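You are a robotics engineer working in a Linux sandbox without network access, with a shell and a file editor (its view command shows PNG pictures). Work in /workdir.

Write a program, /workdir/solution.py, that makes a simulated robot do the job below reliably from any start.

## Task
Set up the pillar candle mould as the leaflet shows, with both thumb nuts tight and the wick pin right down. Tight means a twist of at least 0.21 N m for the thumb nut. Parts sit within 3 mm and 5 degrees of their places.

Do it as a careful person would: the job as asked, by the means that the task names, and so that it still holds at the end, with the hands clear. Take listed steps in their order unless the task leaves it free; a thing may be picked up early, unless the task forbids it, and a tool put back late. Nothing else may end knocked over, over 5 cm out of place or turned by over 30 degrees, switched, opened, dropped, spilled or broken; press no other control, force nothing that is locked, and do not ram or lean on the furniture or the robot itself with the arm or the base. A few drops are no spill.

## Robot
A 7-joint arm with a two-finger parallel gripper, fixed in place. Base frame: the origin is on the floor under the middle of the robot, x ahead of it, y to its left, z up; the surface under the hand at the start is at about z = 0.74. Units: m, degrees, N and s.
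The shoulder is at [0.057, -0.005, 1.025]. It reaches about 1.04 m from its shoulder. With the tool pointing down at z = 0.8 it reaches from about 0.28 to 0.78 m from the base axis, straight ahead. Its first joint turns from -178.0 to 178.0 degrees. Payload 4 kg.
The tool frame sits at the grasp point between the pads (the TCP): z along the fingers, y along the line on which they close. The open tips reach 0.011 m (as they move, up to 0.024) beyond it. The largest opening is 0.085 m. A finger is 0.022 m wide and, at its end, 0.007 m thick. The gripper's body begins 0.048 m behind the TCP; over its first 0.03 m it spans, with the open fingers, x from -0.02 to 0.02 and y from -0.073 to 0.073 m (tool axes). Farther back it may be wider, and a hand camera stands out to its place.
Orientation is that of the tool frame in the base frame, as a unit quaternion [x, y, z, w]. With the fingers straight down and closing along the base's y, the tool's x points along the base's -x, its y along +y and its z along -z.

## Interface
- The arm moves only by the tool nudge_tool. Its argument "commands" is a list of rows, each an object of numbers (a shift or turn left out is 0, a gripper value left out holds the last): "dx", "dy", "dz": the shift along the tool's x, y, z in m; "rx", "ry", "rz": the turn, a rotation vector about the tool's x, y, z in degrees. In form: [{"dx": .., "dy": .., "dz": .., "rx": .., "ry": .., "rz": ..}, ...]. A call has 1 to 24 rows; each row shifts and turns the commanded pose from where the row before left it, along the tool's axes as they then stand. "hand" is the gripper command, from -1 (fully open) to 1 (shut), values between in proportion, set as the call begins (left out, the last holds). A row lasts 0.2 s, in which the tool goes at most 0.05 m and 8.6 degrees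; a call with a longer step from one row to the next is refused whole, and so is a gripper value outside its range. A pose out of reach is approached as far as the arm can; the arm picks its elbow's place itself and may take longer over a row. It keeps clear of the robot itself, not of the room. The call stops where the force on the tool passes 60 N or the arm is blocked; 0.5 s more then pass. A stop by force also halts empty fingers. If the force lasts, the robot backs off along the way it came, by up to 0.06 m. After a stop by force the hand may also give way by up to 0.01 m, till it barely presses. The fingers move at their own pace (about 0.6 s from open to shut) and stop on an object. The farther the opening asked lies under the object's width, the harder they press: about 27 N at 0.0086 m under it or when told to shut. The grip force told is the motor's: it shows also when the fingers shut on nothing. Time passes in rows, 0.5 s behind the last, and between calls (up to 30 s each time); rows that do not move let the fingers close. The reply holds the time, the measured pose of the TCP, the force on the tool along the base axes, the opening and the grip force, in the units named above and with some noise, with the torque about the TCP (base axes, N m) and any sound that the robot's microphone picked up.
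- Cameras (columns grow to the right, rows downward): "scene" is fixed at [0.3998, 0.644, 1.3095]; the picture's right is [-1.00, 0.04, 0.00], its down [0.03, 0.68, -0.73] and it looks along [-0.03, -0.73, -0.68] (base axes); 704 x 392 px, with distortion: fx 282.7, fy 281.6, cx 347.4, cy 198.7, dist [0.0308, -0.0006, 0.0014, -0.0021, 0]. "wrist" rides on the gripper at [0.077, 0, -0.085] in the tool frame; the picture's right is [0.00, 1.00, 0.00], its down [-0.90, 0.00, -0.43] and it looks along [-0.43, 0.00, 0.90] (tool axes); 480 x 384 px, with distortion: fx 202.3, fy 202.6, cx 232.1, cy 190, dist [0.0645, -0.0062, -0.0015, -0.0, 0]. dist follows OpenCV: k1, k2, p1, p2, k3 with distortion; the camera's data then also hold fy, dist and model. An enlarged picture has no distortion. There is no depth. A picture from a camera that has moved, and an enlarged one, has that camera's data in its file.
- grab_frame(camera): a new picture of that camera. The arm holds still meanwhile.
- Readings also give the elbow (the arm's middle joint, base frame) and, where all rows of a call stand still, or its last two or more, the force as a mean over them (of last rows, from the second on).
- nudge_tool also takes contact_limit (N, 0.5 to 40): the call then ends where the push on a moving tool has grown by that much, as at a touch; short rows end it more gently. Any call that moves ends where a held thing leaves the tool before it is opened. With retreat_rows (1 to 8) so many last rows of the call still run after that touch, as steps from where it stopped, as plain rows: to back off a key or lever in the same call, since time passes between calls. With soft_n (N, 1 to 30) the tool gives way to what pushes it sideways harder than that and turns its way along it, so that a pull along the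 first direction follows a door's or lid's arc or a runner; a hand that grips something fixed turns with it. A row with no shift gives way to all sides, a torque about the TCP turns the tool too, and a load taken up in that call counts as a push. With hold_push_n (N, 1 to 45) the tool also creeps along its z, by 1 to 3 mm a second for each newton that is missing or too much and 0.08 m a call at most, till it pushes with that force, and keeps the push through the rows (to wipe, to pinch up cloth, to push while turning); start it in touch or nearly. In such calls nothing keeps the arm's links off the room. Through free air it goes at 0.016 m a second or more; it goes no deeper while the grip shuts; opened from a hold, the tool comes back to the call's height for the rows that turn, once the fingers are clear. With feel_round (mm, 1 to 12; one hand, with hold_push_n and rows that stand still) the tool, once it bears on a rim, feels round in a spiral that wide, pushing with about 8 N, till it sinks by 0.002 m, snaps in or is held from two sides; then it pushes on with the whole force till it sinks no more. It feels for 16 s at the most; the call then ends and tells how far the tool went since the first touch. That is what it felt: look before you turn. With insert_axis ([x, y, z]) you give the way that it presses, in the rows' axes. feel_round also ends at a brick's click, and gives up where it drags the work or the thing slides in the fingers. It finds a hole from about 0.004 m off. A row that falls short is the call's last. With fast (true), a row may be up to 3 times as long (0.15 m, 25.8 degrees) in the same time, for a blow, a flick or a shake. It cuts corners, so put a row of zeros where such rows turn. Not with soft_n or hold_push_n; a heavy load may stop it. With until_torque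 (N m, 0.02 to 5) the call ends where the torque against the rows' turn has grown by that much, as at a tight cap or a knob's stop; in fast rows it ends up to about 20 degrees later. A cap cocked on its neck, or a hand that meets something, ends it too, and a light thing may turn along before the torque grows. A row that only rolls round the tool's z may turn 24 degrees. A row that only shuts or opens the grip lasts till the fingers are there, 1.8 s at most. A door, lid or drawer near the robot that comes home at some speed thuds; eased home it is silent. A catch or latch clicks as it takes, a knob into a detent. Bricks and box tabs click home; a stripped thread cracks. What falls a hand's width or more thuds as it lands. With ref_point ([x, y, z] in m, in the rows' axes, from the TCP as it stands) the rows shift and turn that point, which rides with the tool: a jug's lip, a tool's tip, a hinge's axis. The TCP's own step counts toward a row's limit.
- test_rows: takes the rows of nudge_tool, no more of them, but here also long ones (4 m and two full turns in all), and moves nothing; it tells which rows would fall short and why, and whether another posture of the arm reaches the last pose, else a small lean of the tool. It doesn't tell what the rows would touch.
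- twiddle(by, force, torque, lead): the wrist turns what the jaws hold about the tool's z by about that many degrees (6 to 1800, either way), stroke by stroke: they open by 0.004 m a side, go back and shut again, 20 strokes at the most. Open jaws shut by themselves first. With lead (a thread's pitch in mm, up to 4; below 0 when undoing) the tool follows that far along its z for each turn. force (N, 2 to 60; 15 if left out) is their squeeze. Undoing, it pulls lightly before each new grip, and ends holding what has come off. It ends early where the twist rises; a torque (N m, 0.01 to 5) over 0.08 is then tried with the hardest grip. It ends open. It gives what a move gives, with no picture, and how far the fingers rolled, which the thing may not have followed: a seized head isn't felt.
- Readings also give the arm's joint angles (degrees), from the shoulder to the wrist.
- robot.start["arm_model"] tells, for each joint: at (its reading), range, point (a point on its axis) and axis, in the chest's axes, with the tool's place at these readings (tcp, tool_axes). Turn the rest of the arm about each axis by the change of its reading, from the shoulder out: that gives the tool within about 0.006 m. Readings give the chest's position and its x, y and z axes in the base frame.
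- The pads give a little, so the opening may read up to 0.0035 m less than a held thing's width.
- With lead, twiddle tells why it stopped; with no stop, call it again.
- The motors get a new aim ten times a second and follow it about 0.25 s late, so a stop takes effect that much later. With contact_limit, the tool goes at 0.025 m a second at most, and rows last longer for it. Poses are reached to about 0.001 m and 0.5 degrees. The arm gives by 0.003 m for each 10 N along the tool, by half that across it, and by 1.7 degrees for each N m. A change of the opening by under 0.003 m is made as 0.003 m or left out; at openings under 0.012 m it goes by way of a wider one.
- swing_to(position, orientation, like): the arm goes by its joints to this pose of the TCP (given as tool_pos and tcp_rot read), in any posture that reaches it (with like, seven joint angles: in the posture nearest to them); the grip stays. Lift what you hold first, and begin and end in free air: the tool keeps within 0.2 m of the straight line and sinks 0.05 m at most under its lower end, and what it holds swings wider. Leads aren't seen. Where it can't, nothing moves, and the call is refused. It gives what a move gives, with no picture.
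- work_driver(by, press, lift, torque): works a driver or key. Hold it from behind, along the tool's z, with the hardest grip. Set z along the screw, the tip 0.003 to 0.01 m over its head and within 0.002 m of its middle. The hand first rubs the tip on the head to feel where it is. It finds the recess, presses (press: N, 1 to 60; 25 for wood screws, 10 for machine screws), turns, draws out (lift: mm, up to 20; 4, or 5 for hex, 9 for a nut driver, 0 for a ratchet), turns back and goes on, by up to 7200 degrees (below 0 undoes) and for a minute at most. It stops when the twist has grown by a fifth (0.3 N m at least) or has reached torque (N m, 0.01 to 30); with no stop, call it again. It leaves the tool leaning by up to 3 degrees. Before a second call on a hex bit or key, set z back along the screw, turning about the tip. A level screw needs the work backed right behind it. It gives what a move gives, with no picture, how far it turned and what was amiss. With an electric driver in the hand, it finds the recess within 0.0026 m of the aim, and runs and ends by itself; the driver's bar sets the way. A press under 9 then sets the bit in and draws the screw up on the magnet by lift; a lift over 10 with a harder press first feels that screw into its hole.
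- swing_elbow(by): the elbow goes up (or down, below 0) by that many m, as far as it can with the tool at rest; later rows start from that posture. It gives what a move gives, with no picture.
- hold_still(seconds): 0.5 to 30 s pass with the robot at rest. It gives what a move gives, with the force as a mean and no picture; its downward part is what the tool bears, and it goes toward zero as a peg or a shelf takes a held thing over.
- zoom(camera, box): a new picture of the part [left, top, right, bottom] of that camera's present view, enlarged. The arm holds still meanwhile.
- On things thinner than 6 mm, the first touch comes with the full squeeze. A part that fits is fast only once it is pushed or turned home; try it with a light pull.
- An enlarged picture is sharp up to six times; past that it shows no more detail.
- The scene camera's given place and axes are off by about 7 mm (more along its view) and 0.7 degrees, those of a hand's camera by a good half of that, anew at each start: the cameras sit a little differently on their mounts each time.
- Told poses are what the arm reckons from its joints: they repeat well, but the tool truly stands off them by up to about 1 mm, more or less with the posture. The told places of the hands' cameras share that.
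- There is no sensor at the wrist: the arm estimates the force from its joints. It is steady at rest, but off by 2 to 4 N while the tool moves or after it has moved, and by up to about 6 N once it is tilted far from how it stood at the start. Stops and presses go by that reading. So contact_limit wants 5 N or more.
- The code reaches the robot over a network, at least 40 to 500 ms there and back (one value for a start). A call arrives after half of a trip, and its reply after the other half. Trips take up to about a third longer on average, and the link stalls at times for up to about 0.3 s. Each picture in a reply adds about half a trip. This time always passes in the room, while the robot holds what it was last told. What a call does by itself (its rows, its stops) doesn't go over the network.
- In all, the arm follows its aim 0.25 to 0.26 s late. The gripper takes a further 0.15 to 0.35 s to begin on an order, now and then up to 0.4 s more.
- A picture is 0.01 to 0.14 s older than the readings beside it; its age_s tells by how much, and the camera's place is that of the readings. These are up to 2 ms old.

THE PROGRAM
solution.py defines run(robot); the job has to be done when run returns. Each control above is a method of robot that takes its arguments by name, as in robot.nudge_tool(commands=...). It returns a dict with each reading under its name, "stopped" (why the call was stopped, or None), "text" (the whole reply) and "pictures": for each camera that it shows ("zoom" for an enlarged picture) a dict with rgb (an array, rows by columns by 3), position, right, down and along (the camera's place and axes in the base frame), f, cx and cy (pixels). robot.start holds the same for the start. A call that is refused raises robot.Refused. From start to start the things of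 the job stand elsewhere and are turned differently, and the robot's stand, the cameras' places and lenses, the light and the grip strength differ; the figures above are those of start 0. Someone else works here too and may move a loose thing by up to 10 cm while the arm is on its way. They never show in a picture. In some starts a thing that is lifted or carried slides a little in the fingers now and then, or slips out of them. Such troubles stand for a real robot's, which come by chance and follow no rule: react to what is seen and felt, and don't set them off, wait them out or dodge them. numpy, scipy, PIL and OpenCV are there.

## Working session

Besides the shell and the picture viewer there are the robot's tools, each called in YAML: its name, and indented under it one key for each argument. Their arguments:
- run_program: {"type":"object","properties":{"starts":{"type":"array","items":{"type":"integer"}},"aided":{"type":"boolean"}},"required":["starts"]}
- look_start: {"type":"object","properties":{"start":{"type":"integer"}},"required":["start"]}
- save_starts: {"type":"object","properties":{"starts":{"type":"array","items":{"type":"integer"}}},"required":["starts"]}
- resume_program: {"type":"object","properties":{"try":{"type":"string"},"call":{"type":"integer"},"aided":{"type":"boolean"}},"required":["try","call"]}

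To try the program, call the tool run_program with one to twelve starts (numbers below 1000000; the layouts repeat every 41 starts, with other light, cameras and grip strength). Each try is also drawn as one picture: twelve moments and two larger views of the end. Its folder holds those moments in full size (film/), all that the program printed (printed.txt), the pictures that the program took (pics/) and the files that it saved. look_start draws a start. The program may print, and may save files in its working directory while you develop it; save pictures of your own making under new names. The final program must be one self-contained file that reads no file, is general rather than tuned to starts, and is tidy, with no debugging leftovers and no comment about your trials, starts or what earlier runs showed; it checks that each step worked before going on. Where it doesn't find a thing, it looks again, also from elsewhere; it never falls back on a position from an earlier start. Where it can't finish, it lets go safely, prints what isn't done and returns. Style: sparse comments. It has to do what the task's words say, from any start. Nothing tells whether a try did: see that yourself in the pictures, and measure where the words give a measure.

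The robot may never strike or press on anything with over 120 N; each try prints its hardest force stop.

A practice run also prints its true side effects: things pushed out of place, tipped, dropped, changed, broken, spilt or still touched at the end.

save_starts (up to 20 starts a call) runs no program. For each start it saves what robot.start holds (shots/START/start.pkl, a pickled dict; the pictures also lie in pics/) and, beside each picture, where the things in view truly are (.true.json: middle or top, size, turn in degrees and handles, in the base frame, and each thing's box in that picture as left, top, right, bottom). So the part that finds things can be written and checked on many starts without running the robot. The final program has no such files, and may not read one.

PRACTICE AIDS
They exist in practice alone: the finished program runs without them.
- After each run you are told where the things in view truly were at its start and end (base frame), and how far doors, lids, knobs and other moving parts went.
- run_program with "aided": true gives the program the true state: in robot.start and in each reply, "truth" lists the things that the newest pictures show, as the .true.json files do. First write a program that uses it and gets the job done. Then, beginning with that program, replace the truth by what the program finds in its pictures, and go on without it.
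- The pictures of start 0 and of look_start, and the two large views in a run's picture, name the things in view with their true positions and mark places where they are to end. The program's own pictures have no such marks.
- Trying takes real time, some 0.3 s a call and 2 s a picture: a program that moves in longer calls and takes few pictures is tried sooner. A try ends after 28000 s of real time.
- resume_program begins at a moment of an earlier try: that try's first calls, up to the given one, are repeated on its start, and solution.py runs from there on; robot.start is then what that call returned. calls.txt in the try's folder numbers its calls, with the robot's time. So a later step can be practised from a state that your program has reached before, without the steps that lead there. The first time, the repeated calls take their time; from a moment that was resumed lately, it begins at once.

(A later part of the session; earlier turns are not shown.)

```bash
cd /workdir && cat src/50_plan.py src/55_bench.py src/58_arm.py
```

```text
CARRY = TABLE + 0.158
REACH = 0.724
LIFT = {PIN: 0.038}


class Grasp:
    """The tool's pose in the part's axes; the lowest corner of the fingertips is at the height of spot."""

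    def __init__(self, spot, yaw, tilt, width, play, depth, cost=0.0):
        self.width, self.open = width, min(width + play, FULL_OPENING)
        self.cost = cost + abs(tilt) / 8
        slant = np.radians(abs(tilt))
        lift = depth * np.cos(slant) + 0.011 * np.sin(slant)
        self.tool = (shift(*spot) @ shift(z=lift) @ turn('z', yaw) @ turn('x', 180) @ turn('y', tilt)
                     @ shift(z=depth - tip_reach(width)))


def grasps(shape):
    tilts = (0, -10, 10, -20, 20, -30, 30, -40, 40)
    if shape is HALF:
        return [Grasp((0.0258 * np.cos(np.radians(a)), 0.0258 * np.sin(np.radians(a)), 0.058), a + side, tilt, 0.005, 0.017, 0.01,
                      abs(abs(a) - 45) / 10) for a in (-65, -55, -45, -35, -15, 15, 35, 45, 55, 65) for side in (-90, 90) for tilt in tilts]
    if shape is CLIP:
        return [Grasp((0, 0.003, 0.044), side, tilt, 0.018, 0.014, 0.008) for side in (-90, 90) for tilt in tilts]
    if shape is BRIDGE:
        return [Grasp((0, 0, 0.0025), 0, tilt, 0.022, 0.014, 0.004) for tilt in tilts[:5]]
    if shape is FOOT:
        return ([Grasp((0, 0, 0.0178), yaw, tilt, 0.065, 0.014, 0.004) for yaw in (-50, -35, 35, 50) for tilt in tilts[:5]]
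                + [Grasp((0.06, 0, 0.095), yaw, tilt, 0.008, 0.02, 0.008, 10) for yaw in range(0, 360, 30) for tilt in tilts])
    low, width, depth = {PLUG: (0.012, 0.048, 0.004), COLLAR: (0.0085, 0.057, 0.006), NUT: (0.005, 0.029, 0.006),
                         PIN: (0.111, 0.018, 0.008)}[shape]
    return [Grasp((0, 0, low), 0, tilt, width, 0.014, depth) for tilt in tilts]


def twins(shape, pose):
    """The poses in which a part looks and fits the same."""
    return [pose @ turn('z', a) for a in np.arange(0, 360, shape.period or 15)]


def pulled_in(tool):
    """The pose moved towards the robot, if need be, till the arm reaches it."""
    arm = wrist(tool) - SHOULDER
    allowed = np.sqrt(max(REACH ** 2 - arm[2] ** 2, 0.01))
    return shift(*(arm[:2] * min(0.0, allowed / norm(arm[:2]) - 1))) @ tool


def climb(tool, bottom):
    """Poses up from the tool's, till a point now at height bottom clears everything on the table."""
    rise = max(CARRY - bottom, 0.01)
    return [pulled_in(raised(tool, h)) for h in np.linspace(0, rise, int(rise / 0.02) + 2)[1:]]


def lowest(shape, pose):
    return apply(pose, shape.skin())[:, 2].min()


def gap(solids, cloud):
    """The least distance between posed shapes and a cloud of points."""
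    least = 0.05
    for shape, pose in solids:
        local = apply(inv(pose), cloud)
        extent = shape.skin()
        local = local[((local > extent.min(0) - 0.02) & (local < extent.max(0) + 0.02)).all(1)]
        least = min(least, shape.distance(local).min(initial=1))
    return least


def posture_cost(tool):
    radius = norm(tool[:2, 3] - SHOULDER[:2])
    if stretch(tool) > REACH or abs(roll(tool)) > 150 or norm(wrist(tool)[:2] - SHOULDER[:2]) < 0.2:
        return np.inf
    facing_leaflet = max(0.0, radius - 0.55) * max(0.0, np.cos(np.radians(roll(tool))))
    return 100 * max(0.0, stretch(tool) - 0.68) + max(0.0, abs(roll(tool)) - 100) / 25 + 8 * facing_leaflet


def access_cost(shape, pose, grasp, cloud, straight):
    """What it costs to have the hand at a part with this grasp and to come and go from above; inf if it can't."""
    tool = pose @ grasp.tool
    cost = max(posture_cost(tool), posture_cost(raised(tool, straight)))
    if not np.isfinite(cost):
        return cost
    hands = [draw_hand(opening) for opening in (grasp.width, grasp.open)]
    if min(lowest(part, tool) for part in hands + [FITTINGS]) < TABLE + 0.0015:
        return np.inf
    near = cloud[norm(cloud[:, :2] - tool[:2, 3]) < 0.25]
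    way = climb(tool, lowest(shape, pose))
    room = min(gap([(hands[0], tool)], near), *(gap([(hands[1], T), (FITTINGS, T)], near) for T in [tool] + way))
    swept = gap([(shape, T @ inv(grasp.tool)) for T in way if apart(T, tool) > MM], cloud)
    if room < 0.001 or swept < 0.003:
        return np.inf
    return cost + max(0.0, 0.008 - room) * 600


def best_access(shape, poses, grasp, cloud, straight, limit=np.inf):
    """The cheapest of the poses to take or leave a part in with this grasp, as (cost, pose)."""
    best = limit, None
    for bound, pose in sorted(((posture_cost(T @ grasp.tool), T) for T in poses), key=lambda entry: entry[0]):
        if bound >= best[0]:
            break
        cost = access_cost(shape, pose, grasp, cloud, straight)
        if cost < best[0]:
            best = cost, pose
    return best


def plan_transfer(shape, start, goals, cloud, straight):
    """The best grasp to bring a part to one of the goals, with the twins of start and goal that it is meant for."""
    best = np.inf, None
    for grasp in sorted(grasps(shape), key=lambda g: g.cost):
        taking, source = best_access(shape, twins(shape, start), grasp, cloud, LIFT.get(shape, 0.01), best[0] - grasp.cost)
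        if source is not None:
            leaving, goal = best_access(shape, goals, grasp, cloud, straight, best[0] - grasp.cost - taking)
            if goal is not None:
                best = grasp.cost + taking + leaving, (grasp, source, goal)
    note('plan', shape.name, best[0])  #DEV
    return best[1]


class Setback(Exception):
    """A step went wrong and can be tried again."""


class Trouble(Exception):
    """The job cannot go on."""


class Thing:
    """A part. Its seat is where it is fitted, in the foot's axes; a lost part keeps its last known pose."""

    def __init__(self, shape):
        self.shape, self.pose, self.seat, self.lost = shape, None, None, True

    def skin(self):
        return apply(self.pose, self.shape.skin())


class Bench:
    """What is known of the things on the table."""

    def __init__(self):
        self.things = [Thing(shape) for shape in (FOOT, PLUG, COLLAR, NUT, NUT, BLOCK, PIN, CLIP, CLIP, BRIDGE, HALF, HALF)]
        self.foot = self.things[0]
        self.ground = np.zeros((0, 2), np.float32)

    def known(self, without=None):
        return [t for t in self.things if not t.lost and t is not without]

    def fitted(self, shape=None):
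        return [t for t in self.things if t.seat is not None and shape in (None, t.shape)]

    def loose(self, shape):
        return [t for t in self.things if t.seat is None and t.shape is shape]

    def around(self, thing):
        return [(t.shape, t.pose) for t in self.known(thing) if apart(t.pose, thing.pose) < 0.2]

    def cloud(self, without):
        return np.vstack([t.skin() for t in self.known(without)])

    def put(self, thing, pose):
        """Notes where a thing is; what is fitted to the foot goes with it."""
        if thing is self.foot and thing.pose is not None:
            pose = min(twins(FOOT, pose), key=lambda T: angle_between(T, thing.pose))
            for part in self.fitted():
                part.pose = pose @ inv(thing.pose) @ part.pose
        thing.pose, thing.lost = pose, False

    def taken(self, shape, pose):
        """Whether a known thing fills the room that a part would have at this pose."""
        skin = apply(pose, shape.skin())
        return any(gap([(t.shape, t.pose)], skin) < -0.003 or norm(t.skin().mean(0) - skin.mean(0)) < 0.012
                   for t in self.known())

    def free_spots(self, thing):
        """Clear places, among the places where parts have lain, that the arm reaches well; the best first."""
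        hull = cv2.convexHull(self.ground)
        xs, ys = (np.arange(a, b, 0.02) for a, b in zip(self.ground.min(0), self.ground.max(0)))
        grid = np.array([p for p in itertools.product(xs, ys) if cv2.pointPolygonTest(hull, tuple(map(float, p)), True) > 0])
        room = cKDTree(self.cloud(thing)[:, :2]).query(grid)[0]
        merit = np.minimum(room, 0.1) - 0.3 * np.maximum(abs(norm(grid - SHOULDER[:2]) - 0.5) - 0.06, 0)
        spots = []
        for _ in range(3):
            spots.append(grid[merit.argmax()])
            merit[norm(grid - spots[-1]) < 0.06] = -np.inf
        return spots


class Arm:
    """Moves the tool to absolute poses, and keeps the newest readings and what the hand holds."""

    def __init__(self, robot):
        self.robot = robot
        self.held = self.grasp = None
        self.read(robot.start)
        self.aim = self.pose.copy()

    def read(self, reply):
        self.pose = shift(*reply['tool_pos'])
        self.pose[:3, :3] = Rotation.from_quat(reply['tcp_rot']).as_matrix()
        self.opening = reply['gripper_width']
        self.force = np.array(reply['force'])
        self.joints = reply['joint angles']
        self.reply = reply  #DEV
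        if self.held:
            self.held.pose = self.pose @ inv(self.grasp.tool)
        return reply

    def call(self, name, **options):
        """Runs a control after which the commanded pose is not known."""
        reply = self.read(getattr(self.robot, name)(**options))
        self.aim = self.pose.copy()
        return reply

    def side(self):
        return 1 if self.joints[6] > 0 else -1

    def path(self, start, goal, step):
        """Poses along a straight line, rolling the way round that the last joint allows."""
        first = roll(start)
        if abs(first) > 120 and first * self.joints[6] < 0:
            first -= 360 * np.sign(first)
        spin = roll(goal) - first + azimuth(wrist(goal)) - azimuth(wrist(start))
        if angle_between(start, goal) < 30 and abs(spin) > 180:
            spin = wrap(spin)
        rest = Rotation.from_matrix((turn('z', spin) @ start)[:3, :3].T @ goal[:3, :3]).as_rotvec()
        way = goal[:3, 3] - start[:3, 3]
        count = int(max(1, np.ceil(norm(way) / step), np.ceil((abs(spin) + np.degrees(norm(rest))) / 8)))
        poses = []
        for part in np.arange(1, count + 1) / count:
            T = turn('z', spin * part) @ start @ twists(np.r_[0, 0, 0, rest * part])[0]
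            T[:3, 3] = start[:3, 3] + way * part
            poses.append(T)
        return poses

    def follow(self, poses, **options):
        """Runs through the poses; returns why it stopped, or None."""
        for first in range(0, len(poses), 24):
            rows = []
            for T in poses[first:first + 24]:
                step = inv(self.aim) @ T
                values = np.r_[step[:3, 3], Rotation.from_matrix(step[:3, :3]).as_rotvec(degrees=True)]
                rows.append(dict(zip(('dx', 'dy', 'dz', 'rx', 'ry', 'rz'), values.tolist())))
                self.aim = T
            stopped = self.read(self.robot.nudge_tool(commands=rows, **options))['stopped']
            miss = inv(self.aim) @ self.pose
            miss = np.r_[miss[:3, 3], Rotation.from_matrix(miss[:3, :3]).as_rotvec()]
            if stopped or 'hold_push_n' in options or norm(miss[:3]) > 0.01 or norm(miss[3:]) > 0.04:
                self.aim = self.pose.copy()
            elif 'contact_limit' not in options:
                self.aim = self.aim @ twists(0.35 * miss)[0]
            if self.held and self.opening < self.grasp.width / 2:
                self.held.lost, name, self.held = True, self.held.shape.name, None
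                raise Setback(f'the {name} slipped out of the fingers')
            if stopped:
                note('stopped', stopped[:90])  #DEV
                return stopped
        return None

    def move(self, *goals, step=0.04, **options):
        poses = []
        for goal in goals:
            poses += self.path(poses[-1] if poses else self.aim, goal, step)
        return self.follow(poses, **options)

    def bottom(self, tool):
        """The lowest point of the hand and its load with the tool at this pose."""
        load = [lowest(self.held.shape, tool @ inv(self.grasp.tool))] if self.held else []
        return min([lowest(draw_hand(self.opening), tool), lowest(FITTINGS, tool)] + load)

    def aloft(self, tool):
        return raised(tool, max(0.0, CARRY - self.bottom(tool)))

    def ascent(self, tool):
        bottom = self.bottom(tool)
        return climb(tool, bottom) if bottom < CARRY - 0.004 else []

    def travel(self, goal):
        """Goes to a pose by way of a height that clears everything on the table."""
        way = self.ascent(self.aim) + self.ascent(goal)[::-1] + [goal]
        poses = []
        for pose in way:
            poses += [pulled_in(T) for T in self.path(poses[-1] if poses else self.aim, pose, 0.04)]
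        stopped = self.follow(poses)
        if stopped:
            raise Setback(f'the arm was stopped on its way: {stopped}')

    def rise(self):
        self.move(*self.ascent(self.aim), step=0.02)

    def settle(self, goal):
        """Comes down the last few millimetres to a pose in steps that take out the sideways error."""
        for height in (0.003, 0.0015, 0, 0, 0, 0):
            self.move(raised(goal, height), step=0.01)
            note('settle', self.pose[:3, 3] - goal[:3, 3])  #DEV
            if height == 0 and apart(self.pose, goal) < 0.35 * MM:
                return
            self.aim[:2, 3] += 0.3 * (self.pose[:2, 3] - self.aim[:2, 3])

    def ease(self):
        """Takes the push off the tool."""
        for _ in range(3):
            if self.force[2] > 5:
                self.follow([raised(self.aim, 0.0003 * (self.force[2] - 2))], contact_limit=40)
        self.aim = self.pose.copy()

    def grip(self, opening):
        self.read(self.robot.nudge_tool(commands=[{}], hand=float(np.clip(1 - 2 * opening / FULL_OPENING, -1, 1))))

    def release(self):
        self.held = None
        self.grip(self.grasp.open)

    def unfold(self, goal):
        """Swings to a pose with the elbow on top."""
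        posture = [azimuth(wrist(goal)), 20, 0, 80, 0, 80, roll(goal)]
        self.call('swing_to', position=goal[:3, 3].tolist(), like=[float(q) for q in posture],
                  orientation=Rotation.from_matrix(goal[:3, :3]).as_quat().tolist())
```

```bash
cd /workdir && cat src/60_eyes.py
```

```text
AREA = (0.2, -0.42), (0.98, 0.62)
IN_BLOCK = shift(z=0.0062)
MATCH = 0.52


class Eyes:
    """Finds and measures things with the wrist camera."""

    def __init__(self, robot, arm, bench):
        self.robot, self.arm, self.bench = robot, arm, bench
        self.lens = robot.start['pictures']['wrist']
        self.mount = np.zeros(6)
        self.camera = inv(arm.pose) @ View(self.lens, arm.pose, FULL_OPENING, self.mount).told

    def zoom(self, box):
        picture = self.robot.zoom(camera='wrist', box=[int(round(v)) for v in box])['pictures']['zoom']
        return View(picture, self.arm.pose, self.arm.opening, self.mount)

    def look(self, points, margin=0.005):
        """An enlarged picture of the points."""
        d = apply(inv(self.arm.pose @ self.camera @ twists(self.mount)[0]), points)
        d[:, 2] = np.maximum(d[:, 2], 0.02)
        x = d[:, :2] / d[:, 2:]
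        x = x * (1 + self.lens['dist'][0] * np.minimum((x * x).sum(1, keepdims=True), 3))
        size = np.array(self.lens['rgb'].shape[1::-1])
        pixels = np.clip(x * self.lens['f'] + [self.lens['cx'], self.lens['cy']], 0, size)
        extent = np.ptp(pixels, axis=0) + 2 * margin * self.lens['f'] / np.median(d[:, 2])
        half = size * np.clip((extent / size).max(), 1 / 6, 0.9) / 2
        middle = np.clip((pixels.min(0) + pixels.max(0)) / 2, half, size - half)
        return self.zoom(np.r_[middle - half, middle + half])

    def fit(self, thing, span, views=None, pivot=None):
        views = views or [self.look(thing.skin(), (span[0] + 2) * MM)]
        if not thing.shape.period and pivot is None:
            span = (*span[:5], 0)
        if thing.shape is PIN and pivot is None:
            span, pivot = (*span[:3], 3, 3, 0), thing.pose @ shift(z=0.12)
        fit = Fit(thing.shape, thing.pose, views, span, self.bench.around(thing), pivot)
        show(fit, 'see')  #DEV
        return fit

    def measure(self, thing, span, views=None):
        """Takes a thing's pose from a new picture, or finds that it is no longer there."""
        fit = self.fit(thing, span, views)
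        if fit.quality < MATCH:
            thing.lost = True
            raise Setback(f'the {thing.shape.name} is not where it was')
        self.bench.put(thing, fit.pose)

    def vantage(self, point, side, height, back=0.0):
        """A tool pose from which the camera looks down at a point, leaning outwards if that is far."""
        for slant in range(0, 50, 5):
            tool = self.arm.aloft(shift(*point[:2], TABLE) @ turn('z', azimuth(point)) @ turn('y', -slant) @ turn('z', side)
                                  @ shift(back - 0.06, 0, height) @ turn('x', 180))
            if stretch(tool) < REACH - 0.01:
                break
        return pulled_in(tool)

    def wide_views(self):
        return [self.zoom((0, 10, 256, 215)), self.zoom((224, 10, 480, 215))]

    def sweep(self, radius, side):
        views = []
        for angle in side * np.arange(-42, 43, 14.0) + 12 - 6 * side:
            spot = SHOULDER[:2] + radius * np.array([np.cos(np.radians(angle)), np.sin(np.radians(angle))])
            self.arm.travel(pulled_in(self.arm.aloft(hand_down((*spot, TABLE + 0.28), angle + 90 * side))))
            views += self.wide_views()
        return views

    def circle(self, point):
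        views = []
        for side in self.arm.side() * np.array([100, 0, -100]):
            self.arm.travel(self.vantage(point, side, 0.26, 0.03))
            views += self.wide_views()
        return views

    def recognise(self, thing, plan):
        """Takes the best match for a lost thing in a plan of the table, if there is one."""
        shape, best = thing.shape, 0
        if shape is PIN:
            block = self.bench.loose(BLOCK)[0]
            guesses = [] if block.lost else [(1, block.pose @ IN_BLOCK)]
        else:
            guesses = [(score, T) for score, T in plan.candidates(shape, 4) if score > 0.1 and not self.bench.taken(shape, T)]
        found = None
        for score, guess in guesses:
            views = [v for v in plan.views if v.shows(v.project(apply(guess, shape.face)), -10).any()]
            others = [(t.shape, t.pose) for t in self.bench.known() if apart(t.pose, guess) < 0.2]
            span = (1, 1, 0, 3, 3, 0) if shape is PIN else (5, 5, 0, 0, 0, 10 if shape.period else 0)
            fit = Fit(shape, guess, views, span, others)
            note('match', shape.name, score, fit.quality, fit.pose)  #DEV
            if fit.quality > MATCH and score * fit.quality > best:
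                best, found = score * fit.quality, fit.pose
        if found is not None:
            self.bench.put(thing, found)

    def recognise_all(self, views, area):
        plan = Plan(views, *area)
        for thing in self.bench.things:
            if thing.lost:
                self.recognise(thing, plan)
        return not any(thing.lost for thing in self.bench.things)

    def calibrate_on(self, foot):
        views = []
        for side, height, back in ((140, 0.2, 0.04), (70, 0.25, -0.02), (0, 0.19, 0), (-70, 0.19, 0.06), (-140, 0.23, 0))[::self.arm.side()]:
            self.arm.travel(self.vantage(foot[:3, 3], side, height, back))
            views.append(self.look(apply(foot, FOOT.skin())))
        mount, foot, quality = calibrate(foot, views, self.mount)
        note('calibration', mount * 1000, quality, foot)  #DEV
        if quality > 0.7:
            self.mount = mount
            self.bench.put(self.bench.foot, foot)

    def survey(self):
        """Finds the foot, corrects the camera's mount on it, and finds the parts."""
        side = self.arm.side()
        self.arm.unfold(hand_down((0.5, 0.1 - 0.35 * side, TABLE + 0.28), 60 * side))
        for radius in (0.58, 0.45, 0.66):
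            views = self.sweep(radius, side)
            if self.bench.foot.lost:
                self.calibrate_on(Plan(views, *AREA).candidates(FOOT, 1)[0][1])
            for view in views:
                view.mount(self.mount)
            if not self.bench.foot.lost and self.recognise_all(views, AREA):
                self.bench.ground = np.float32([t.pose[:2, 3] for t in self.bench.things])
                return
            side = -side
        raise Trouble('not found: ' + ', '.join(t.shape.name for t in self.bench.things if t.lost))

    def find_lost(self):
        """Looks for what is lost: round its last place first, then all over the table."""
        lost = [t for t in self.bench.things if t.lost]
        if not lost:
            return
        if any(t.shape is PIN for t in lost):
            self.bench.loose(BLOCK)[0].lost = True
        point = lost[0].pose[:3, 3]
        if self.recognise_all(self.circle(point), (point[:2] - 0.22, point[:2] + 0.22)):
            return
        for radius in (0.58, 0.45):
            if self.recognise_all(self.sweep(radius, self.arm.side()), AREA):
                return
        raise Trouble('not found: ' + ', '.join(t.shape.name for t in self.bench.things if t.lost))
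```

```bash
cd /workdir && cat src/70_job.py; cat dev/hooks.py dev/wrap.py
```

```text
# Where each part goes, in the foot's axes (a nut: where its thread starts), in the leaflet's order.
SEATS = {
    PLUG: [shift(z=0.016)],
    HALF: [turn('z', a) @ shift(z=0.020) for a in (0, 180)],
    CLIP: [turn('z', a) @ shift(y=0.0402, z=0.016) for a in (0, 180)],
    COLLAR: [shift(z=0.0928)],
    BRIDGE: [shift(z=0.1137)],
    NUT: [shift(x=x, z=0.133) for x in (-0.06, 0.06)],
    PIN: [shift(z=0.0272)],
}
# How far over its seat a part first meets the work, and which fitted part it has to be lined up with.
ENTRY = {PLUG: 0.0105, HALF: 0.080, CLIP: 0.084, COLLAR: 0.0072, BRIDGE: 0.0263, NUT: 0.007, PIN: 0.1085}
GUIDE = {HALF: HALF, CLIP: HALF, COLLAR: HALF, PIN: BRIDGE}
BRIDGE_TOP = 0.1257
PITCH = 1.25
TORQUE = 0.32
STUD_REACH = 0.692


def stud_reach(foot):
    return max(norm((foot @ seat)[:2, 3] - SHOULDER[:2]) for seat in SEATS[NUT])


class Job:
    def __init__(self, robot):
        self.arm, self.bench = Arm(robot), Bench()
        self.eyes = Eyes(robot, self.arm, self.bench)
        self.foot = self.bench.foot
        self.done = []

    # Taking and leaving

    def reach_for(self, thing, grasp, level=None):
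        """Brings the open fingers round a part, looking on the way whether it is still there."""
        arm, eyes = self.arm, self.eyes
        arm.grip(grasp.open)
        arm.travel(pulled_in(arm.aloft(thing.pose @ grasp.tool)))
        eyes.measure(thing, (6, 6, 0, 0, 0, 6))
        tool = thing.pose @ grasp.tool
        hover = (level or thing.skin()[:, 2].max()) + 0.008 - arm.bottom(tool)
        arm.move(*[T for T in arm.ascent(tool)[::-1] if T[2, 3] > tool[2, 3] + hover], pulled_in(raised(tool, hover)))
        eyes.measure(thing, (3, 3, 0, 0, 0, 3))
        tool = thing.pose @ grasp.tool
        arm.move(pulled_in(raised(tool, hover - 0.005)))
        arm.move(raised(tool, 0.0008), step=0.003, contact_limit=8)
        note('down', arm.pose[:3, 3] - tool[:3, 3], arm.force)  #DEV
        if norm(arm.pose[:3, 3] - tool[:3, 3]) > 0.003:
            raise Setback(f'the fingers did not get round the {thing.shape.name}')

    def pick(self, thing, grasp, level=None):
        arm = self.arm
        self.reach_for(thing, grasp, level)
        arm.grasp = copy.copy(grasp)
        arm.grip(0)
        note('grip', arm.opening, arm.force)  #DEV
        if abs(arm.opening - grasp.width) > 0.0045:
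            thing.lost = True
            arm.release()
            raise Setback(f'the fingers missed the {thing.shape.name}')
        arm.held = thing
        if thing is not self.foot:
            arm.move(raised(arm.aim, LIFT.get(thing.shape, 0.01)), step=0.01)

    def measure_hold(self):
        """Finds how the part lies in the fingers."""
        arm, thing = self.arm, self.arm.held
        pivot = arm.pose @ shift(z=tip_reach(arm.opening) - 0.008)
        views = [self.eyes.look(thing.skin(), 0.006)]
        fit = self.eyes.fit(thing, (2, 1, 2, 1.5, 2.5, 1.5), views, pivot)
        if fit.quality < 0.62:
            views = [self.eyes.look(thing.skin(), 0.02)]
            fit = max(fit, self.eyes.fit(thing, (8, 0.5, 10, 1, 20, 1), views, pivot), key=lambda f: f.quality)
        if fit.quality < 0.4:
            raise Setback(f'the {thing.shape.name} has turned in the fingers')
        thing.pose = fit.pose
        arm.grasp.tool = inv(fit.pose) @ arm.pose

    def table_poses(self, thing):
        return [shift(*spot, TABLE) @ turn('z', a) for spot in self.bench.free_spots(thing) for a in range(0, 360, 30)]

    def set_down(self):
        """Stands the held part on a clear place."""
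        arm, thing = self.arm, self.arm.held
        _, pose = best_access(thing.shape, self.table_poses(thing), arm.grasp, self.bench.cloud(thing), 0.01)
        if pose is None:
            raise Trouble(f'no room to set the {thing.shape.name} down')
        arm.travel(raised(pose, 0.015) @ arm.grasp.tool)
        self.measure_hold()
        arm.move(raised(pose, 0.008) @ arm.grasp.tool)
        arm.move(raised(pose, -0.004) @ arm.grasp.tool, step=0.002, contact_limit=6)
        arm.release()
        thing.pose = pose
        arm.rise()

    def bring_foot_in(self):
        """Slides the foot a little nearer if the hand cannot stand over both studs."""
        arm, foot = self.arm, self.foot
        cloud = np.vstack([t.skin() for t in self.bench.known(foot) if t.seat is None])
        options = []
        for dx, dy, a in itertools.product(np.arange(-0.12, 0.02, 0.005), np.arange(-0.04, 0.041, 0.01), range(-20, 21, 5)):
            way = apply(turn('z', azimuth(foot.pose[:3, 3])), np.array([dx, dy, 0]))
            goal = shift(*way) @ foot.pose @ turn('z', a)
            if stud_reach(goal) < STUD_REACH - 0.008:
                options.append((norm(way) + abs(a) * MM, way, a))
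        for _, way, a in sorted(options, key=lambda option: option[0]):
            if gap([(FOOT, shift(*way * part) @ foot.pose @ turn('z', a * part)) for part in (0.5, 1)], cloud) > 0.008:
                break
        else:
            raise Trouble('the foot is out of reach and there is no room to slide it')
        note('slide foot', way, a)  #DEV
        cloud = np.vstack([self.bench.cloud(foot), foot.skin()[foot.skin()[:, 2] > TABLE + 0.03]])
        ring = [g for g in grasps(FOOT) if g.width > 0.05]
        cost, grasp, pose = min(((g.cost + access_cost(FOOT, T, g, cloud, 0.01), g, T)
                                 for g in ring for T in twins(FOOT, foot.pose)), key=lambda entry: entry[0])
        if not np.isfinite(cost):
            raise Trouble('the foot is out of reach and cannot be gripped')
        grasp.tool = inv(foot.pose) @ pose @ grasp.tool
        self.pick(foot, grasp, TABLE + 0.026)
        arm.move(shift(*way * (1 + 0.003 / norm(way))) @ foot.pose @ turn('z', a) @ inv(foot.pose) @ arm.pose,
                 step=0.002, contact_limit=30)
        arm.move(arm.pose)
        arm.release()
        arm.rise()
        self.eyes.measure(foot, (6, 6, 0, 0, 0, 4))

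    # Fitting

    def free_seats(self, shape):
        return [S for S in SEATS[shape]
                if not any(apart(S, t.seat) < 0.01 and (shape is not HALF or angle_between(S, t.seat) < 90)
                           for t in self.bench.fitted(shape))]

    def target(self, shape, seat):
        """A seat's pose, shifted to meet the parts that guide to it as they really stand."""
        goal = self.foot.pose @ seat
        mouth = raised(goal, ENTRY[shape])[:3, 3]
        offsets = [apply(t.pose @ inv(self.foot.pose @ t.seat), mouth) - mouth
                   for t in self.bench.fitted(GUIDE.get(shape, FOOT))]
        return shift(*np.mean(offsets, 0)[:2]) @ goal if offsets else goal

    def measure_work(self, shape):
        self.eyes.measure(self.foot, (4, 4, 1, 0, 0, 2))
        guides = self.bench.fitted(GUIDE.get(shape, FOOT))
        if guides:
            points = np.vstack([t.skin() for t in guides])
            views = [self.eyes.look(points[points[:, 2] > points[:, 2].max() - 0.012])]
            for guide in guides:
                guide.pose = self.foot.pose @ guide.seat
            for guide in guides:
                fit = self.eyes.fit(guide, (1.5, 1.5, 0, 0, 0, 1.5), views)
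                if fit.quality > MATCH:
                    guide.pose = fit.pose

    def push_home(self, shape, goal):
        """Lowers the held part into its seat, feeling for the way where it catches; tells if it got there."""
        arm = self.arm
        tool = goal @ arm.grasp.tool
        if shape is HALF:
            aside = goal @ shift(x=0.0025) @ arm.grasp.tool
            arm.move(raised(aside, ENTRY[HALF] + 0.003))
            if arm.move(raised(aside, 0.014), step=0.004, contact_limit=8):
                return False
            arm.settle(raised(tool, 0.0075))
            if not arm.move(raised(tool, 0.0045), step=0.002, contact_limit=8):
                arm.settle(raised(tool, 0.001))
        else:
            arm.settle(raised(tool, ENTRY[shape] + 0.0012))
        for force in (8, 8, 18, 28):
            arm.move(raised(tool, -0.003), step=0.002, contact_limit=force)
            short = arm.pose[2, 3] - tool[2, 3]
            note('in', force, arm.pose[:3, 3] - tool[:3, 3], arm.force)  #DEV
            if short < 0.0015:
                return True
            if force == 8:
                arm.follow([arm.aim] * 4, hold_push_n=10, feel_round=2.5)
                note('felt', arm.pose[:3, 3] - tool[:3, 3], arm.force, arm.reply['stopped'])  #DEV
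                arm.ease()
                tool[:2, 3] = arm.pose[:2, 3]
            if arm.pose[2, 3] - tool[2, 3] > ENTRY[shape] - 0.003:
                return False
        return False

    def insert(self, thing, seat):
        arm, shape = self.arm, thing.shape
        for _ in range(3):
            self.measure_hold()
            self.measure_work(shape)
            over = raised(self.target(shape, seat), ENTRY[shape] + 0.009) @ arm.grasp.tool
            if not np.isfinite(access_cost(shape, self.foot.pose @ seat, arm.grasp, self.bench.cloud(thing), ENTRY[shape] + 0.003)):
                raise Setback(f'the {shape.name} cannot be fitted as it is held')
            arm.travel(over) if apart(arm.pose, over) > 0.01 else arm.move(over)
            self.measure_hold()
            if self.push_home(shape, self.target(shape, seat)):
                return
            arm.move(raised(arm.aim, over[2, 3] - arm.aim[2, 3]), step=0.004)
            arm.rise()
        raise Setback(f'the {shape.name} does not go into its seat')

    def check_seat(self, thing, seat):
        """Looks whether a part that was let go sits in its place."""
        thing.pose = self.foot.pose @ seat
        self.eyes.measure(thing, (3, 3, 4, 2, 2, 3))
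        error = inv(self.foot.pose @ seat) @ thing.pose
        middle = thing.shape.skin().mean(0)
        note('seated', thing.shape.name, error)  #DEV
        if norm(apply(error, middle) - middle) > 0.003 or lean(error) > 4:
            raise Setback(f'the {thing.shape.name} is not in its seat')
        thing.seat = seat

    def fit_part(self, shape):
        """Fits one part of this shape, or stands it where it can be gripped for that."""
        arm = self.arm
        thing = max(self.bench.loose(shape), key=lambda t: (t is arm.held, apart(t.pose, shift(*SHOULDER))))
        seats = [T for S in self.free_seats(shape) for T in twins(shape, self.foot.pose @ S)]
        cloud = self.bench.cloud(thing)
        goal = None
        if arm.held:
            _, goal = best_access(shape, seats, arm.grasp, cloud, ENTRY[shape] + 0.003)
        else:
            direct = plan_transfer(shape, thing.pose, seats, cloud, ENTRY[shape] + 0.003)
            plan = direct or plan_transfer(shape, thing.pose, self.table_poses(thing), cloud, 0.01)
            if plan is None:
                raise Trouble(f'the {shape.name} cannot be gripped where it is')
            grasp, thing.pose, goal = plan
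            goal = goal if direct else None
            self.pick(thing, grasp)
        if goal is None:
            self.set_down()
            return
        seat = inv(self.foot.pose) @ goal
        arm.travel(pulled_in(arm.aloft(goal @ arm.grasp.tool)))
        self.insert(thing, seat)
        if shape is NUT:
            arm.held, thing.seat = None, seat
            self.run_down(thing)
        else:
            arm.release()
            arm.move(pulled_in(raised(arm.aim, 0.04)), step=0.01)
            self.check_seat(thing, seat)

    # The nuts and the pin

    def slack(self, nut):
        """Looks how far a nut stands over the bridge."""
        self.eyes.measure(nut, (2, 2, 4, 0, 0, 0))
        note('slack', inv(self.foot.pose) @ nut.pose)  #DEV
        return nut.pose[2, 3] - self.foot.pose[2, 3] - BRIDGE_TOP

    def run_down(self, nut):
        """Spins a nut down to just over the bridge, which would rock on the collar if one side were pressed."""
        left = (nut.seat[2, 3] - BRIDGE_TOP) / MM / PITCH * 360
        for _ in range(8):
            reply = self.arm.call('twiddle', by=min(1800, left), lead=PITCH)
            note('twiddle', reply['stopped'], reply['fingers rolled'], reply['strokes'], self.arm.pose[:3, 3] - nut.pose[:3, 3])  #DEV
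            left -= reply['fingers rolled']
            nut.pose = raised(nut.pose, -reply['fingers rolled'] / 360 * PITCH * MM)
            slack = self.slack(nut)
            if left < 30 or reply['stopped']:
                if slack < 0.0018:
                    return
                left = (slack / MM - 0.8) / PITCH * 360
        raise Trouble('a thumb nut does not run down its stud')

    def tighten(self, nut):
        arm = self.arm
        if apart(arm.pose, nut.pose) > 0.003 or arm.pose[2, 3] > nut.pose[2, 3] + 0.032:
            grasp = grasps(NUT)[0]
            _, pose = best_access(NUT, twins(NUT, nut.pose), grasp, self.bench.cloud(nut), 0.02)
            if pose is None:
                raise Trouble('a thumb nut is out of reach')
            nut.pose = pose
            self.reach_for(nut, grasp)
        for _ in range(5):
            reply = arm.call('twiddle', by=720, lead=PITCH, torque=TORQUE)
            note('tighten', reply['stopped'], reply['fingers rolled'], reply['strokes'], arm.reply['text'].split('\n')[-1])  #DEV
            if 'torque asked for' in (reply['stopped'] or ''):
                break
        else:
            raise Trouble('a thumb nut does not get tight')
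        if self.slack(nut) > 0.0025:
            raise Trouble('a thumb nut is stuck short of the bridge')

    def press_pin(self):
        """Presses on the knob with the shut fingers, which also tells how high it stands."""
        arm, pin = self.arm, self.bench.fitted(PIN)[0]
        knob = self.foot.pose @ pin.seat @ shift(z=0.1285)
        knob[:2, 3] = apply(pin.pose, np.array([0, 0, 0.1285]))[:2]
        tools = [knob @ turn('z', a) @ turn('x', 180) @ turn('y', tilt) @ shift(z=-tip_reach(0))
                 for a in range(0, 360, 30) for tilt in (0, 10, -10)]
        tool = min(tools, key=lambda T: posture_cost(raised(T, 0.02)) + lean(T))
        arm.travel(raised(tool, 0.02))
        arm.grip(0)
        arm.move(raised(tool, 0.01))
        arm.move(raised(tool, -0.01), step=0.001, contact_limit=20)
        proud = arm.bottom(arm.pose) - knob[2, 3]
        note('pressed', proud * 1000, arm.force)  #DEV
        arm.move(raised(tool, 0.02))
        if proud > 0.002:
            raise Setback('the pin is not right down')

    # The whole

    def next_step(self):
        """Does the next thing that is due; tells if there was one."""
        self.eyes.find_lost()
        if stud_reach(self.foot.pose) > STUD_REACH and not self.bench.fitted():
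            self.bring_foot_in()
            return True
        for shape in SEATS:
            if self.bench.loose(shape):
                self.fit_part(shape)
                return True
            if shape is NUT and 'nuts' not in self.done:
                for nut in sorted(self.bench.fitted(NUT), key=lambda t: apart(t.pose, self.arm.pose)):
                    self.tighten(nut)
                self.done.append('nuts')
                return True
        if 'pin' not in self.done:
            self.press_pin()
            self.done.append('pin')
            return True
        return False

    def assemble(self):
        for _ in range(40):
            checkpoint(self)  #DEV
            try:
                if not self.next_step():
                    return
            except Setback as setback:
                print(f'Trying again: {setback}.')
                note('SETBACK', setback)  #DEV
        raise Trouble('too many setbacks')


def run(robot):
    job = Job(robot)
    if not restore(job):  #DEV
     job.eyes.survey()
    job.assemble()
    job.arm.travel(pulled_in(raised(job.arm.pose, 0.08)))
STATE=None
def _fmt(v):
    if isinstance(v,np.ndarray):
        if v.shape==(4,4):
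            r=Rotation.from_matrix(v[:3,:3]).as_euler('xyz',degrees=True)
            return '<%.1f %.1f %.1f|%.1f %.1f %.1f>'%(*(v[:3,3]*1000),*r)
        if abs(v).max()<0.2 and v.shape==(3,): return '[%.1f %.1f %.1f]mm'%tuple(v*1000)
        return '['+' '.join('%.1f'%a for a in v.ravel())+']'
    if isinstance(v,(float,np.floating)): return '%.3g'%v
    return str(v)
def _calls(): return len(REC.log)-1+(STATE[0] if STATE else 0) if 'REC' in globals() else 0
def note(*a): print('#%d'%_calls(),*[_fmt(v) for v in a],flush=True)
_shown=[0]
def show(fit,tag):
    import os
    d=inv(fit.pivot)@fit.pose@inv(fit.guess)@fit.pivot
    _shown[0]+=1
    note('o%d'%_shown[0],tag,fit.shape.name,'q%.2f n%d'%(fit.quality,fit.count),'d',d)
    ims=[]
    for v in fit.views[:4]:
        im=v.image[:,:,::-1].astype(np.uint8).copy()
        P,_=visible_edges(fit.shape,fit.pose,v,fit.others)
        for u in v.project(apply(fit.pose,P)): cv2.circle(im,tuple(int(round(a*16)) for a in u),12,(0,255,0),-1,cv2.LINE_AA,4)
        cv2.putText(im,'%s %s q%.2f'%(tag,fit.shape.name,fit.quality),(3,378),0,0.5,(255,255,0),1)
        ims.append(cv2.resize(im,(480,384)))
    cv2.imwrite(globals().get('OUT','')+'o%03d.jpg'%_shown[0],np.hstack(ims),[1,92])
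import pickle as _pk, io as _io
def _shapes(): return {s.name:s for s in (FOOT,PLUG,HALF,CLIP,COLLAR,BRIDGE,NUT,PIN,BLOCK)}
def checkpoint(job):
    b=job.bench; a=job.arm
    st=dict(things=[{k:v for k,v in vars(t).items() if k!='shape'} for t in b.things],
        bench={k:v for k,v in vars(b).items() if k not in('things','foot')},
        job={k:v for k,v in vars(job).items() if k not in('arm','bench','eyes','foot')},
        mount=job.eyes.mount,camera=job.eyes.camera,lens={k:v for k,v in job.eyes.lens.items() if k!='rgb'},aim=a.aim,
        held=b.things.index(a.held) if a.held else None,grasp=vars(a.grasp) if a.grasp else None)
    _pk.dump(st,open('state%03d.pkl'%_calls(),'wb'))
    note('== checkpoint')
def restore(job):
    if not STATE: return False
    import base64
    st=_pk.loads(base64.b64decode(STATE[1])); b=job.bench; a=job.arm
    for t,d in zip(b.things,st['things']): vars(t).update(d)
    vars(b).update(st['bench']); vars(job).update(st['job'])
    job.eyes.mount=st['mount']; job.eyes.camera=st['camera']; a.aim=st['aim']
    if st['grasp']: a.grasp=Grasp.__new__(Grasp); vars(a.grasp).update(st['grasp'])
    if st['held'] is not None: a.held=b.things[st['held']]
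    return True




# ---- development recorder
import pickle as _pk
class _Rec:
    def __init__(s, robot):
        s._r=robot; s.start=robot.start; s.Refused=robot.Refused; s.log=[('start',{},s._strip(robot.start))]
    def _strip(s,rep):
        r=dict(rep); r['pictures']={k:{a:b for a,b in p.items() if a!='rgb'} for k,p in rep.get('pictures',{}).items()}
        for k in('scene','wrist'): r.pop(k,None)
        return r
    def __getattr__(s,name):
        def f(**kw):
            try: rep=getattr(s._r,name)(**kw)
            except s.Refused as e:
                s.log.append((name,kw,str(e))); raise
            s.log.append((name,kw,s._strip(rep))); return rep
        return f
_run=run
def run(robot):
    if STATE:
        import base64
        robot.start.setdefault('pictures',{})
        robot.start['pictures']['wrist']=dict(_pk.loads(base64.b64decode(STATE[1]))['lens'],rgb=np.zeros((384,480,3),np.uint8))
    rec=_Rec(robot)
    globals()['REC']=rec
    try: _run(rec)
    finally: _pk.dump(rec.log,open('log.pkl','wb'))
```

```bash
cd /workdir && cp -r src bak/src_b && ls runs | tail -12 && ls shots | head -30 && cat dev/mm.py && cat dev/tune.py && ls dev
```

```text
006_start2
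006_start3
006_start4
006_start5
006_start8
007_start0
008_start4
009_start0
010_start0
011_start0
012_start0
013_start0
0
1
10
11
12
13
14
15
16
17
18
19
2
3
4
5
6
7
8
9
import sys,cv2,numpy as np,glob,os
# mm.py dir ncols [-r] names...
d=sys.argv[1]; n=int(sys.argv[2]); names=sys.argv[3:]; rot=False; sc=1
if names[0]=='-r': rot=True; names=names[1:]
if names[0].startswith('-s'): sc=float(names[0][2:]); names=names[1:]
ims=[]
for x in names:
    for f in sorted(glob.glob(os.path.join(d,x+'.[pj][np]g'))):
        im=cv2.imread(f)
        if rot: im=im[::-1,::-1].copy()
        if sc!=1: im=cv2.resize(im,None,fx=sc,fy=sc,interpolation=cv2.INTER_AREA if sc<1 else cv2.INTER_CUBIC)
        cv2.putText(im,os.path.basename(f)[:-4],(3,14),0,0.5,(255,0,255),1); ims.append(im)
h=max(i.shape[0] for i in ims); w=max(i.shape[1] for i in ims)
ims=[cv2.copyMakeBorder(i,0,h-i.shape[0],0,w-i.shape[1],0) for i in ims]
while len(ims)%n: ims.append(ims[0]*0)
cv2.imwrite('/workdir/dev/v.png',np.vstack([np.hstack(ims[i:i+n]) for i in range(0,len(ims),n)]))
import sys; sys.path.insert(0,'/workdir/dev')
from det import *
def view_at(d,log,i,mount):
    for n,k,r in log[:i+1]:
        if not isinstance(r,str) and 'tool_pos' in r:
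            T=shift(*r['tool_pos']); T[:3,:3]=Rotation.from_quat(r['tcp_rot']).as_matrix(); w=r['gripper_width']
    return View(rgb(log[i][2]['pictures']['zoom']),T,w,mount)
def tune(draw,dims,cases,steps=(0.5,0.25,0.12)):
    def score(d):
        s=draw(**d); return np.mean([Fit(s,P,V,span).quality for P,V,span in cases])
    best=score(dims)
    for st in steps:
        for rep in range(3):
            ch=False
            for k in dims:
                for sg in(-1,1):
                    d=dict(dims); d[k]+=sg*st; q=score(d)
                    if q>best+1e-3: best,dims,ch=q,d,True
            if not ch: break
        print(round(best,3),{k:round(v,2) for k,v in dims.items()},flush=True)
    return dims
base.py
cal0.py
det.py
dims.py
ef.py
hooks.py
lay.py
m0.png
m12.png
m18.png
m6.png
meas.py
mm.py
mont.py
mount0.npy
mount0b.npy
rp.py
t_survey.py
tune.py
v.png
wrap.py
```

```bash
cd /workdir && python3 dev/mm.py runs/010_start0/pics 4 -s0.7 '00[3-9]_zoom.png' '01[0-9]_zoom.png' '02[0-9]_zoom.png' 2>&1 | tail -3; ls runs/010_start0/pics | head -50
```

```text
  File "/workdir/dev/mm.py", line 13, in <module>
    h=max(i.shape[0] for i in ims); w=max(i.shape[1] for i in ims)
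ValueError: max() iterable argument is empty
000_scene.json
000_scene.png
000_wrist.json
000_wrist.png
003_zoom.json
003_zoom.png
004_zoom.json
004_zoom.png
007_zoom.json
007_zoom.png
008_zoom.json
008_zoom.png
010_zoom.json
010_zoom.png
011_zoom.json
011_zoom.png
013_zoom.json
013_zoom.png
014_zoom.json
014_zoom.png
017_zoom.json
017_zoom.png
018_zoom.json
018_zoom.png
020_zoom.json
020_zoom.png
021_zoom.json
021_zoom.png
023_zoom.json
023_zoom.png
024_zoom.json
024_zoom.png
027_zoom.json
027_zoom.png
029_zoom.json
029_zoom.png
032_zoom.json
032_zoom.png
034_zoom.json
034_zoom.png
037_zoom.json
037_zoom.png
041_zoom.json
041_zoom.png
044_zoom.json
044_zoom.png
051_zoom.json
051_zoom.png
052_zoom.json
052_zoom.png
```

```bash
cd /workdir && python3 dev/mm.py runs/010_start0/pics 4 -s0.8 '00[3-9]_zoom' '01[0-9]_zoom' '02[0-4]_zoom'; cat shots/0/pics/*scene.true.json | head -c 3000; ls shots/0/pics
```

```text
{"time_s": 0.0, "things": [{"name": "mould foot", "centre": [0.597, 0.196, 0.81], "size": [0.16, 0.11, 0.14], "yaw": -130.0, "tilt": 0, "foot_top_z": [0.74, 0.88], "box": [220, 188, 299, 275]}, {"name": "mould plug", "centre": [0.354, 0.349, 0.751], "size": [0.048, 0.048, 0.022], "yaw": -43.0, "tilt": 0, "foot_top_z": [0.74, 0.762], "box": [353, 280, 376, 306]}, {"name": "mould half", "centre": [0.659, 0.393, 0.78], "size": [0.028, 0.084, 0.08], "yaw": 132.0, "tilt": 0, "foot_top_z": [0.74, 0.82], "box": [170, 286, 229, 337]}, {"name": "mould clip", "centre": [0.622, 0.051, 0.77], "size": [0.018, 0.013, 0.06], "yaw": -87.0, "tilt": 0, "foot_top_z": [0.74, 0.8], "box": [255, 185, 264, 205]}, {"name": "mould half", "centre": [0.462, 0.35, 0.78], "size": [0.028, 0.084, 0.08], "yaw": 52.0, "tilt": 0, "foot_top_z": [0.74, 0.82], "box": [297, 263, 333, 305]}, {"name": "mould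 clip", "centre": [0.551, 0.027, 0.77], "size": [0.018, 0.013, 0.06], "yaw": -93.0, "tilt": 0, "foot_top_z": [0.74, 0.8], "box": [282, 179, 290, 199]}, {"name": "pouring collar", "centre": [0.415, 0.443, 0.75], "size": [0.057, 0.057, 0.021], "yaw": -93.0, "tilt": 0, "foot_top_z": [0.74, 0.761], "box": [320, 324, 351, 360]}, {"name": "mould bridge", "centre": [0.42, 0.166, 0.751], "size": [0.15, 0.022, 0.022], "yaw": -93.0, "tilt": 0, "foot_top_z": [0.74, 0.762], "box": [326, 208, 338, 254]}, {"name": "wick pin", "centre": [0.559, -0.088, 0.81], "size": [0.018, 0.018, 0.128], "yaw": -90.0, "tilt": 1, "foot_top_z": [0.746, 0.875], "box": [279, 136, 287, 163]}, {"name": "thumb nut", "centre": [0.472, 0.138, 0.748], "size": [0.03, 0.029, 0.017], "yaw": 96.0, "tilt": 0, "foot_top_z": [0.74, 0.757], "box": [307, 216, 318, 227]}, {"name": "thumb nut", "centre": [0.472, -0.049, 0.748], "size": [0.03, 0.029, 0.017], "yaw": -117.0, "tilt": 0, "foot_top_z": [0.74, 0.757], "box": [310, 172, 320, 181]}, {"name": "pin block", "centre": [0.56, -0.089, 0.76], "size": [0.06, 0.06, 0.04], "yaw": -90.0, "tilt": 0, "foot_top_z": [0.74, 0.78], "box": [276, 157, 299, 179]}]}000_scene.json
000_scene.png
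000_scene.true.json
000_wrist.json
000_wrist.png
000_wrist.true.json
```

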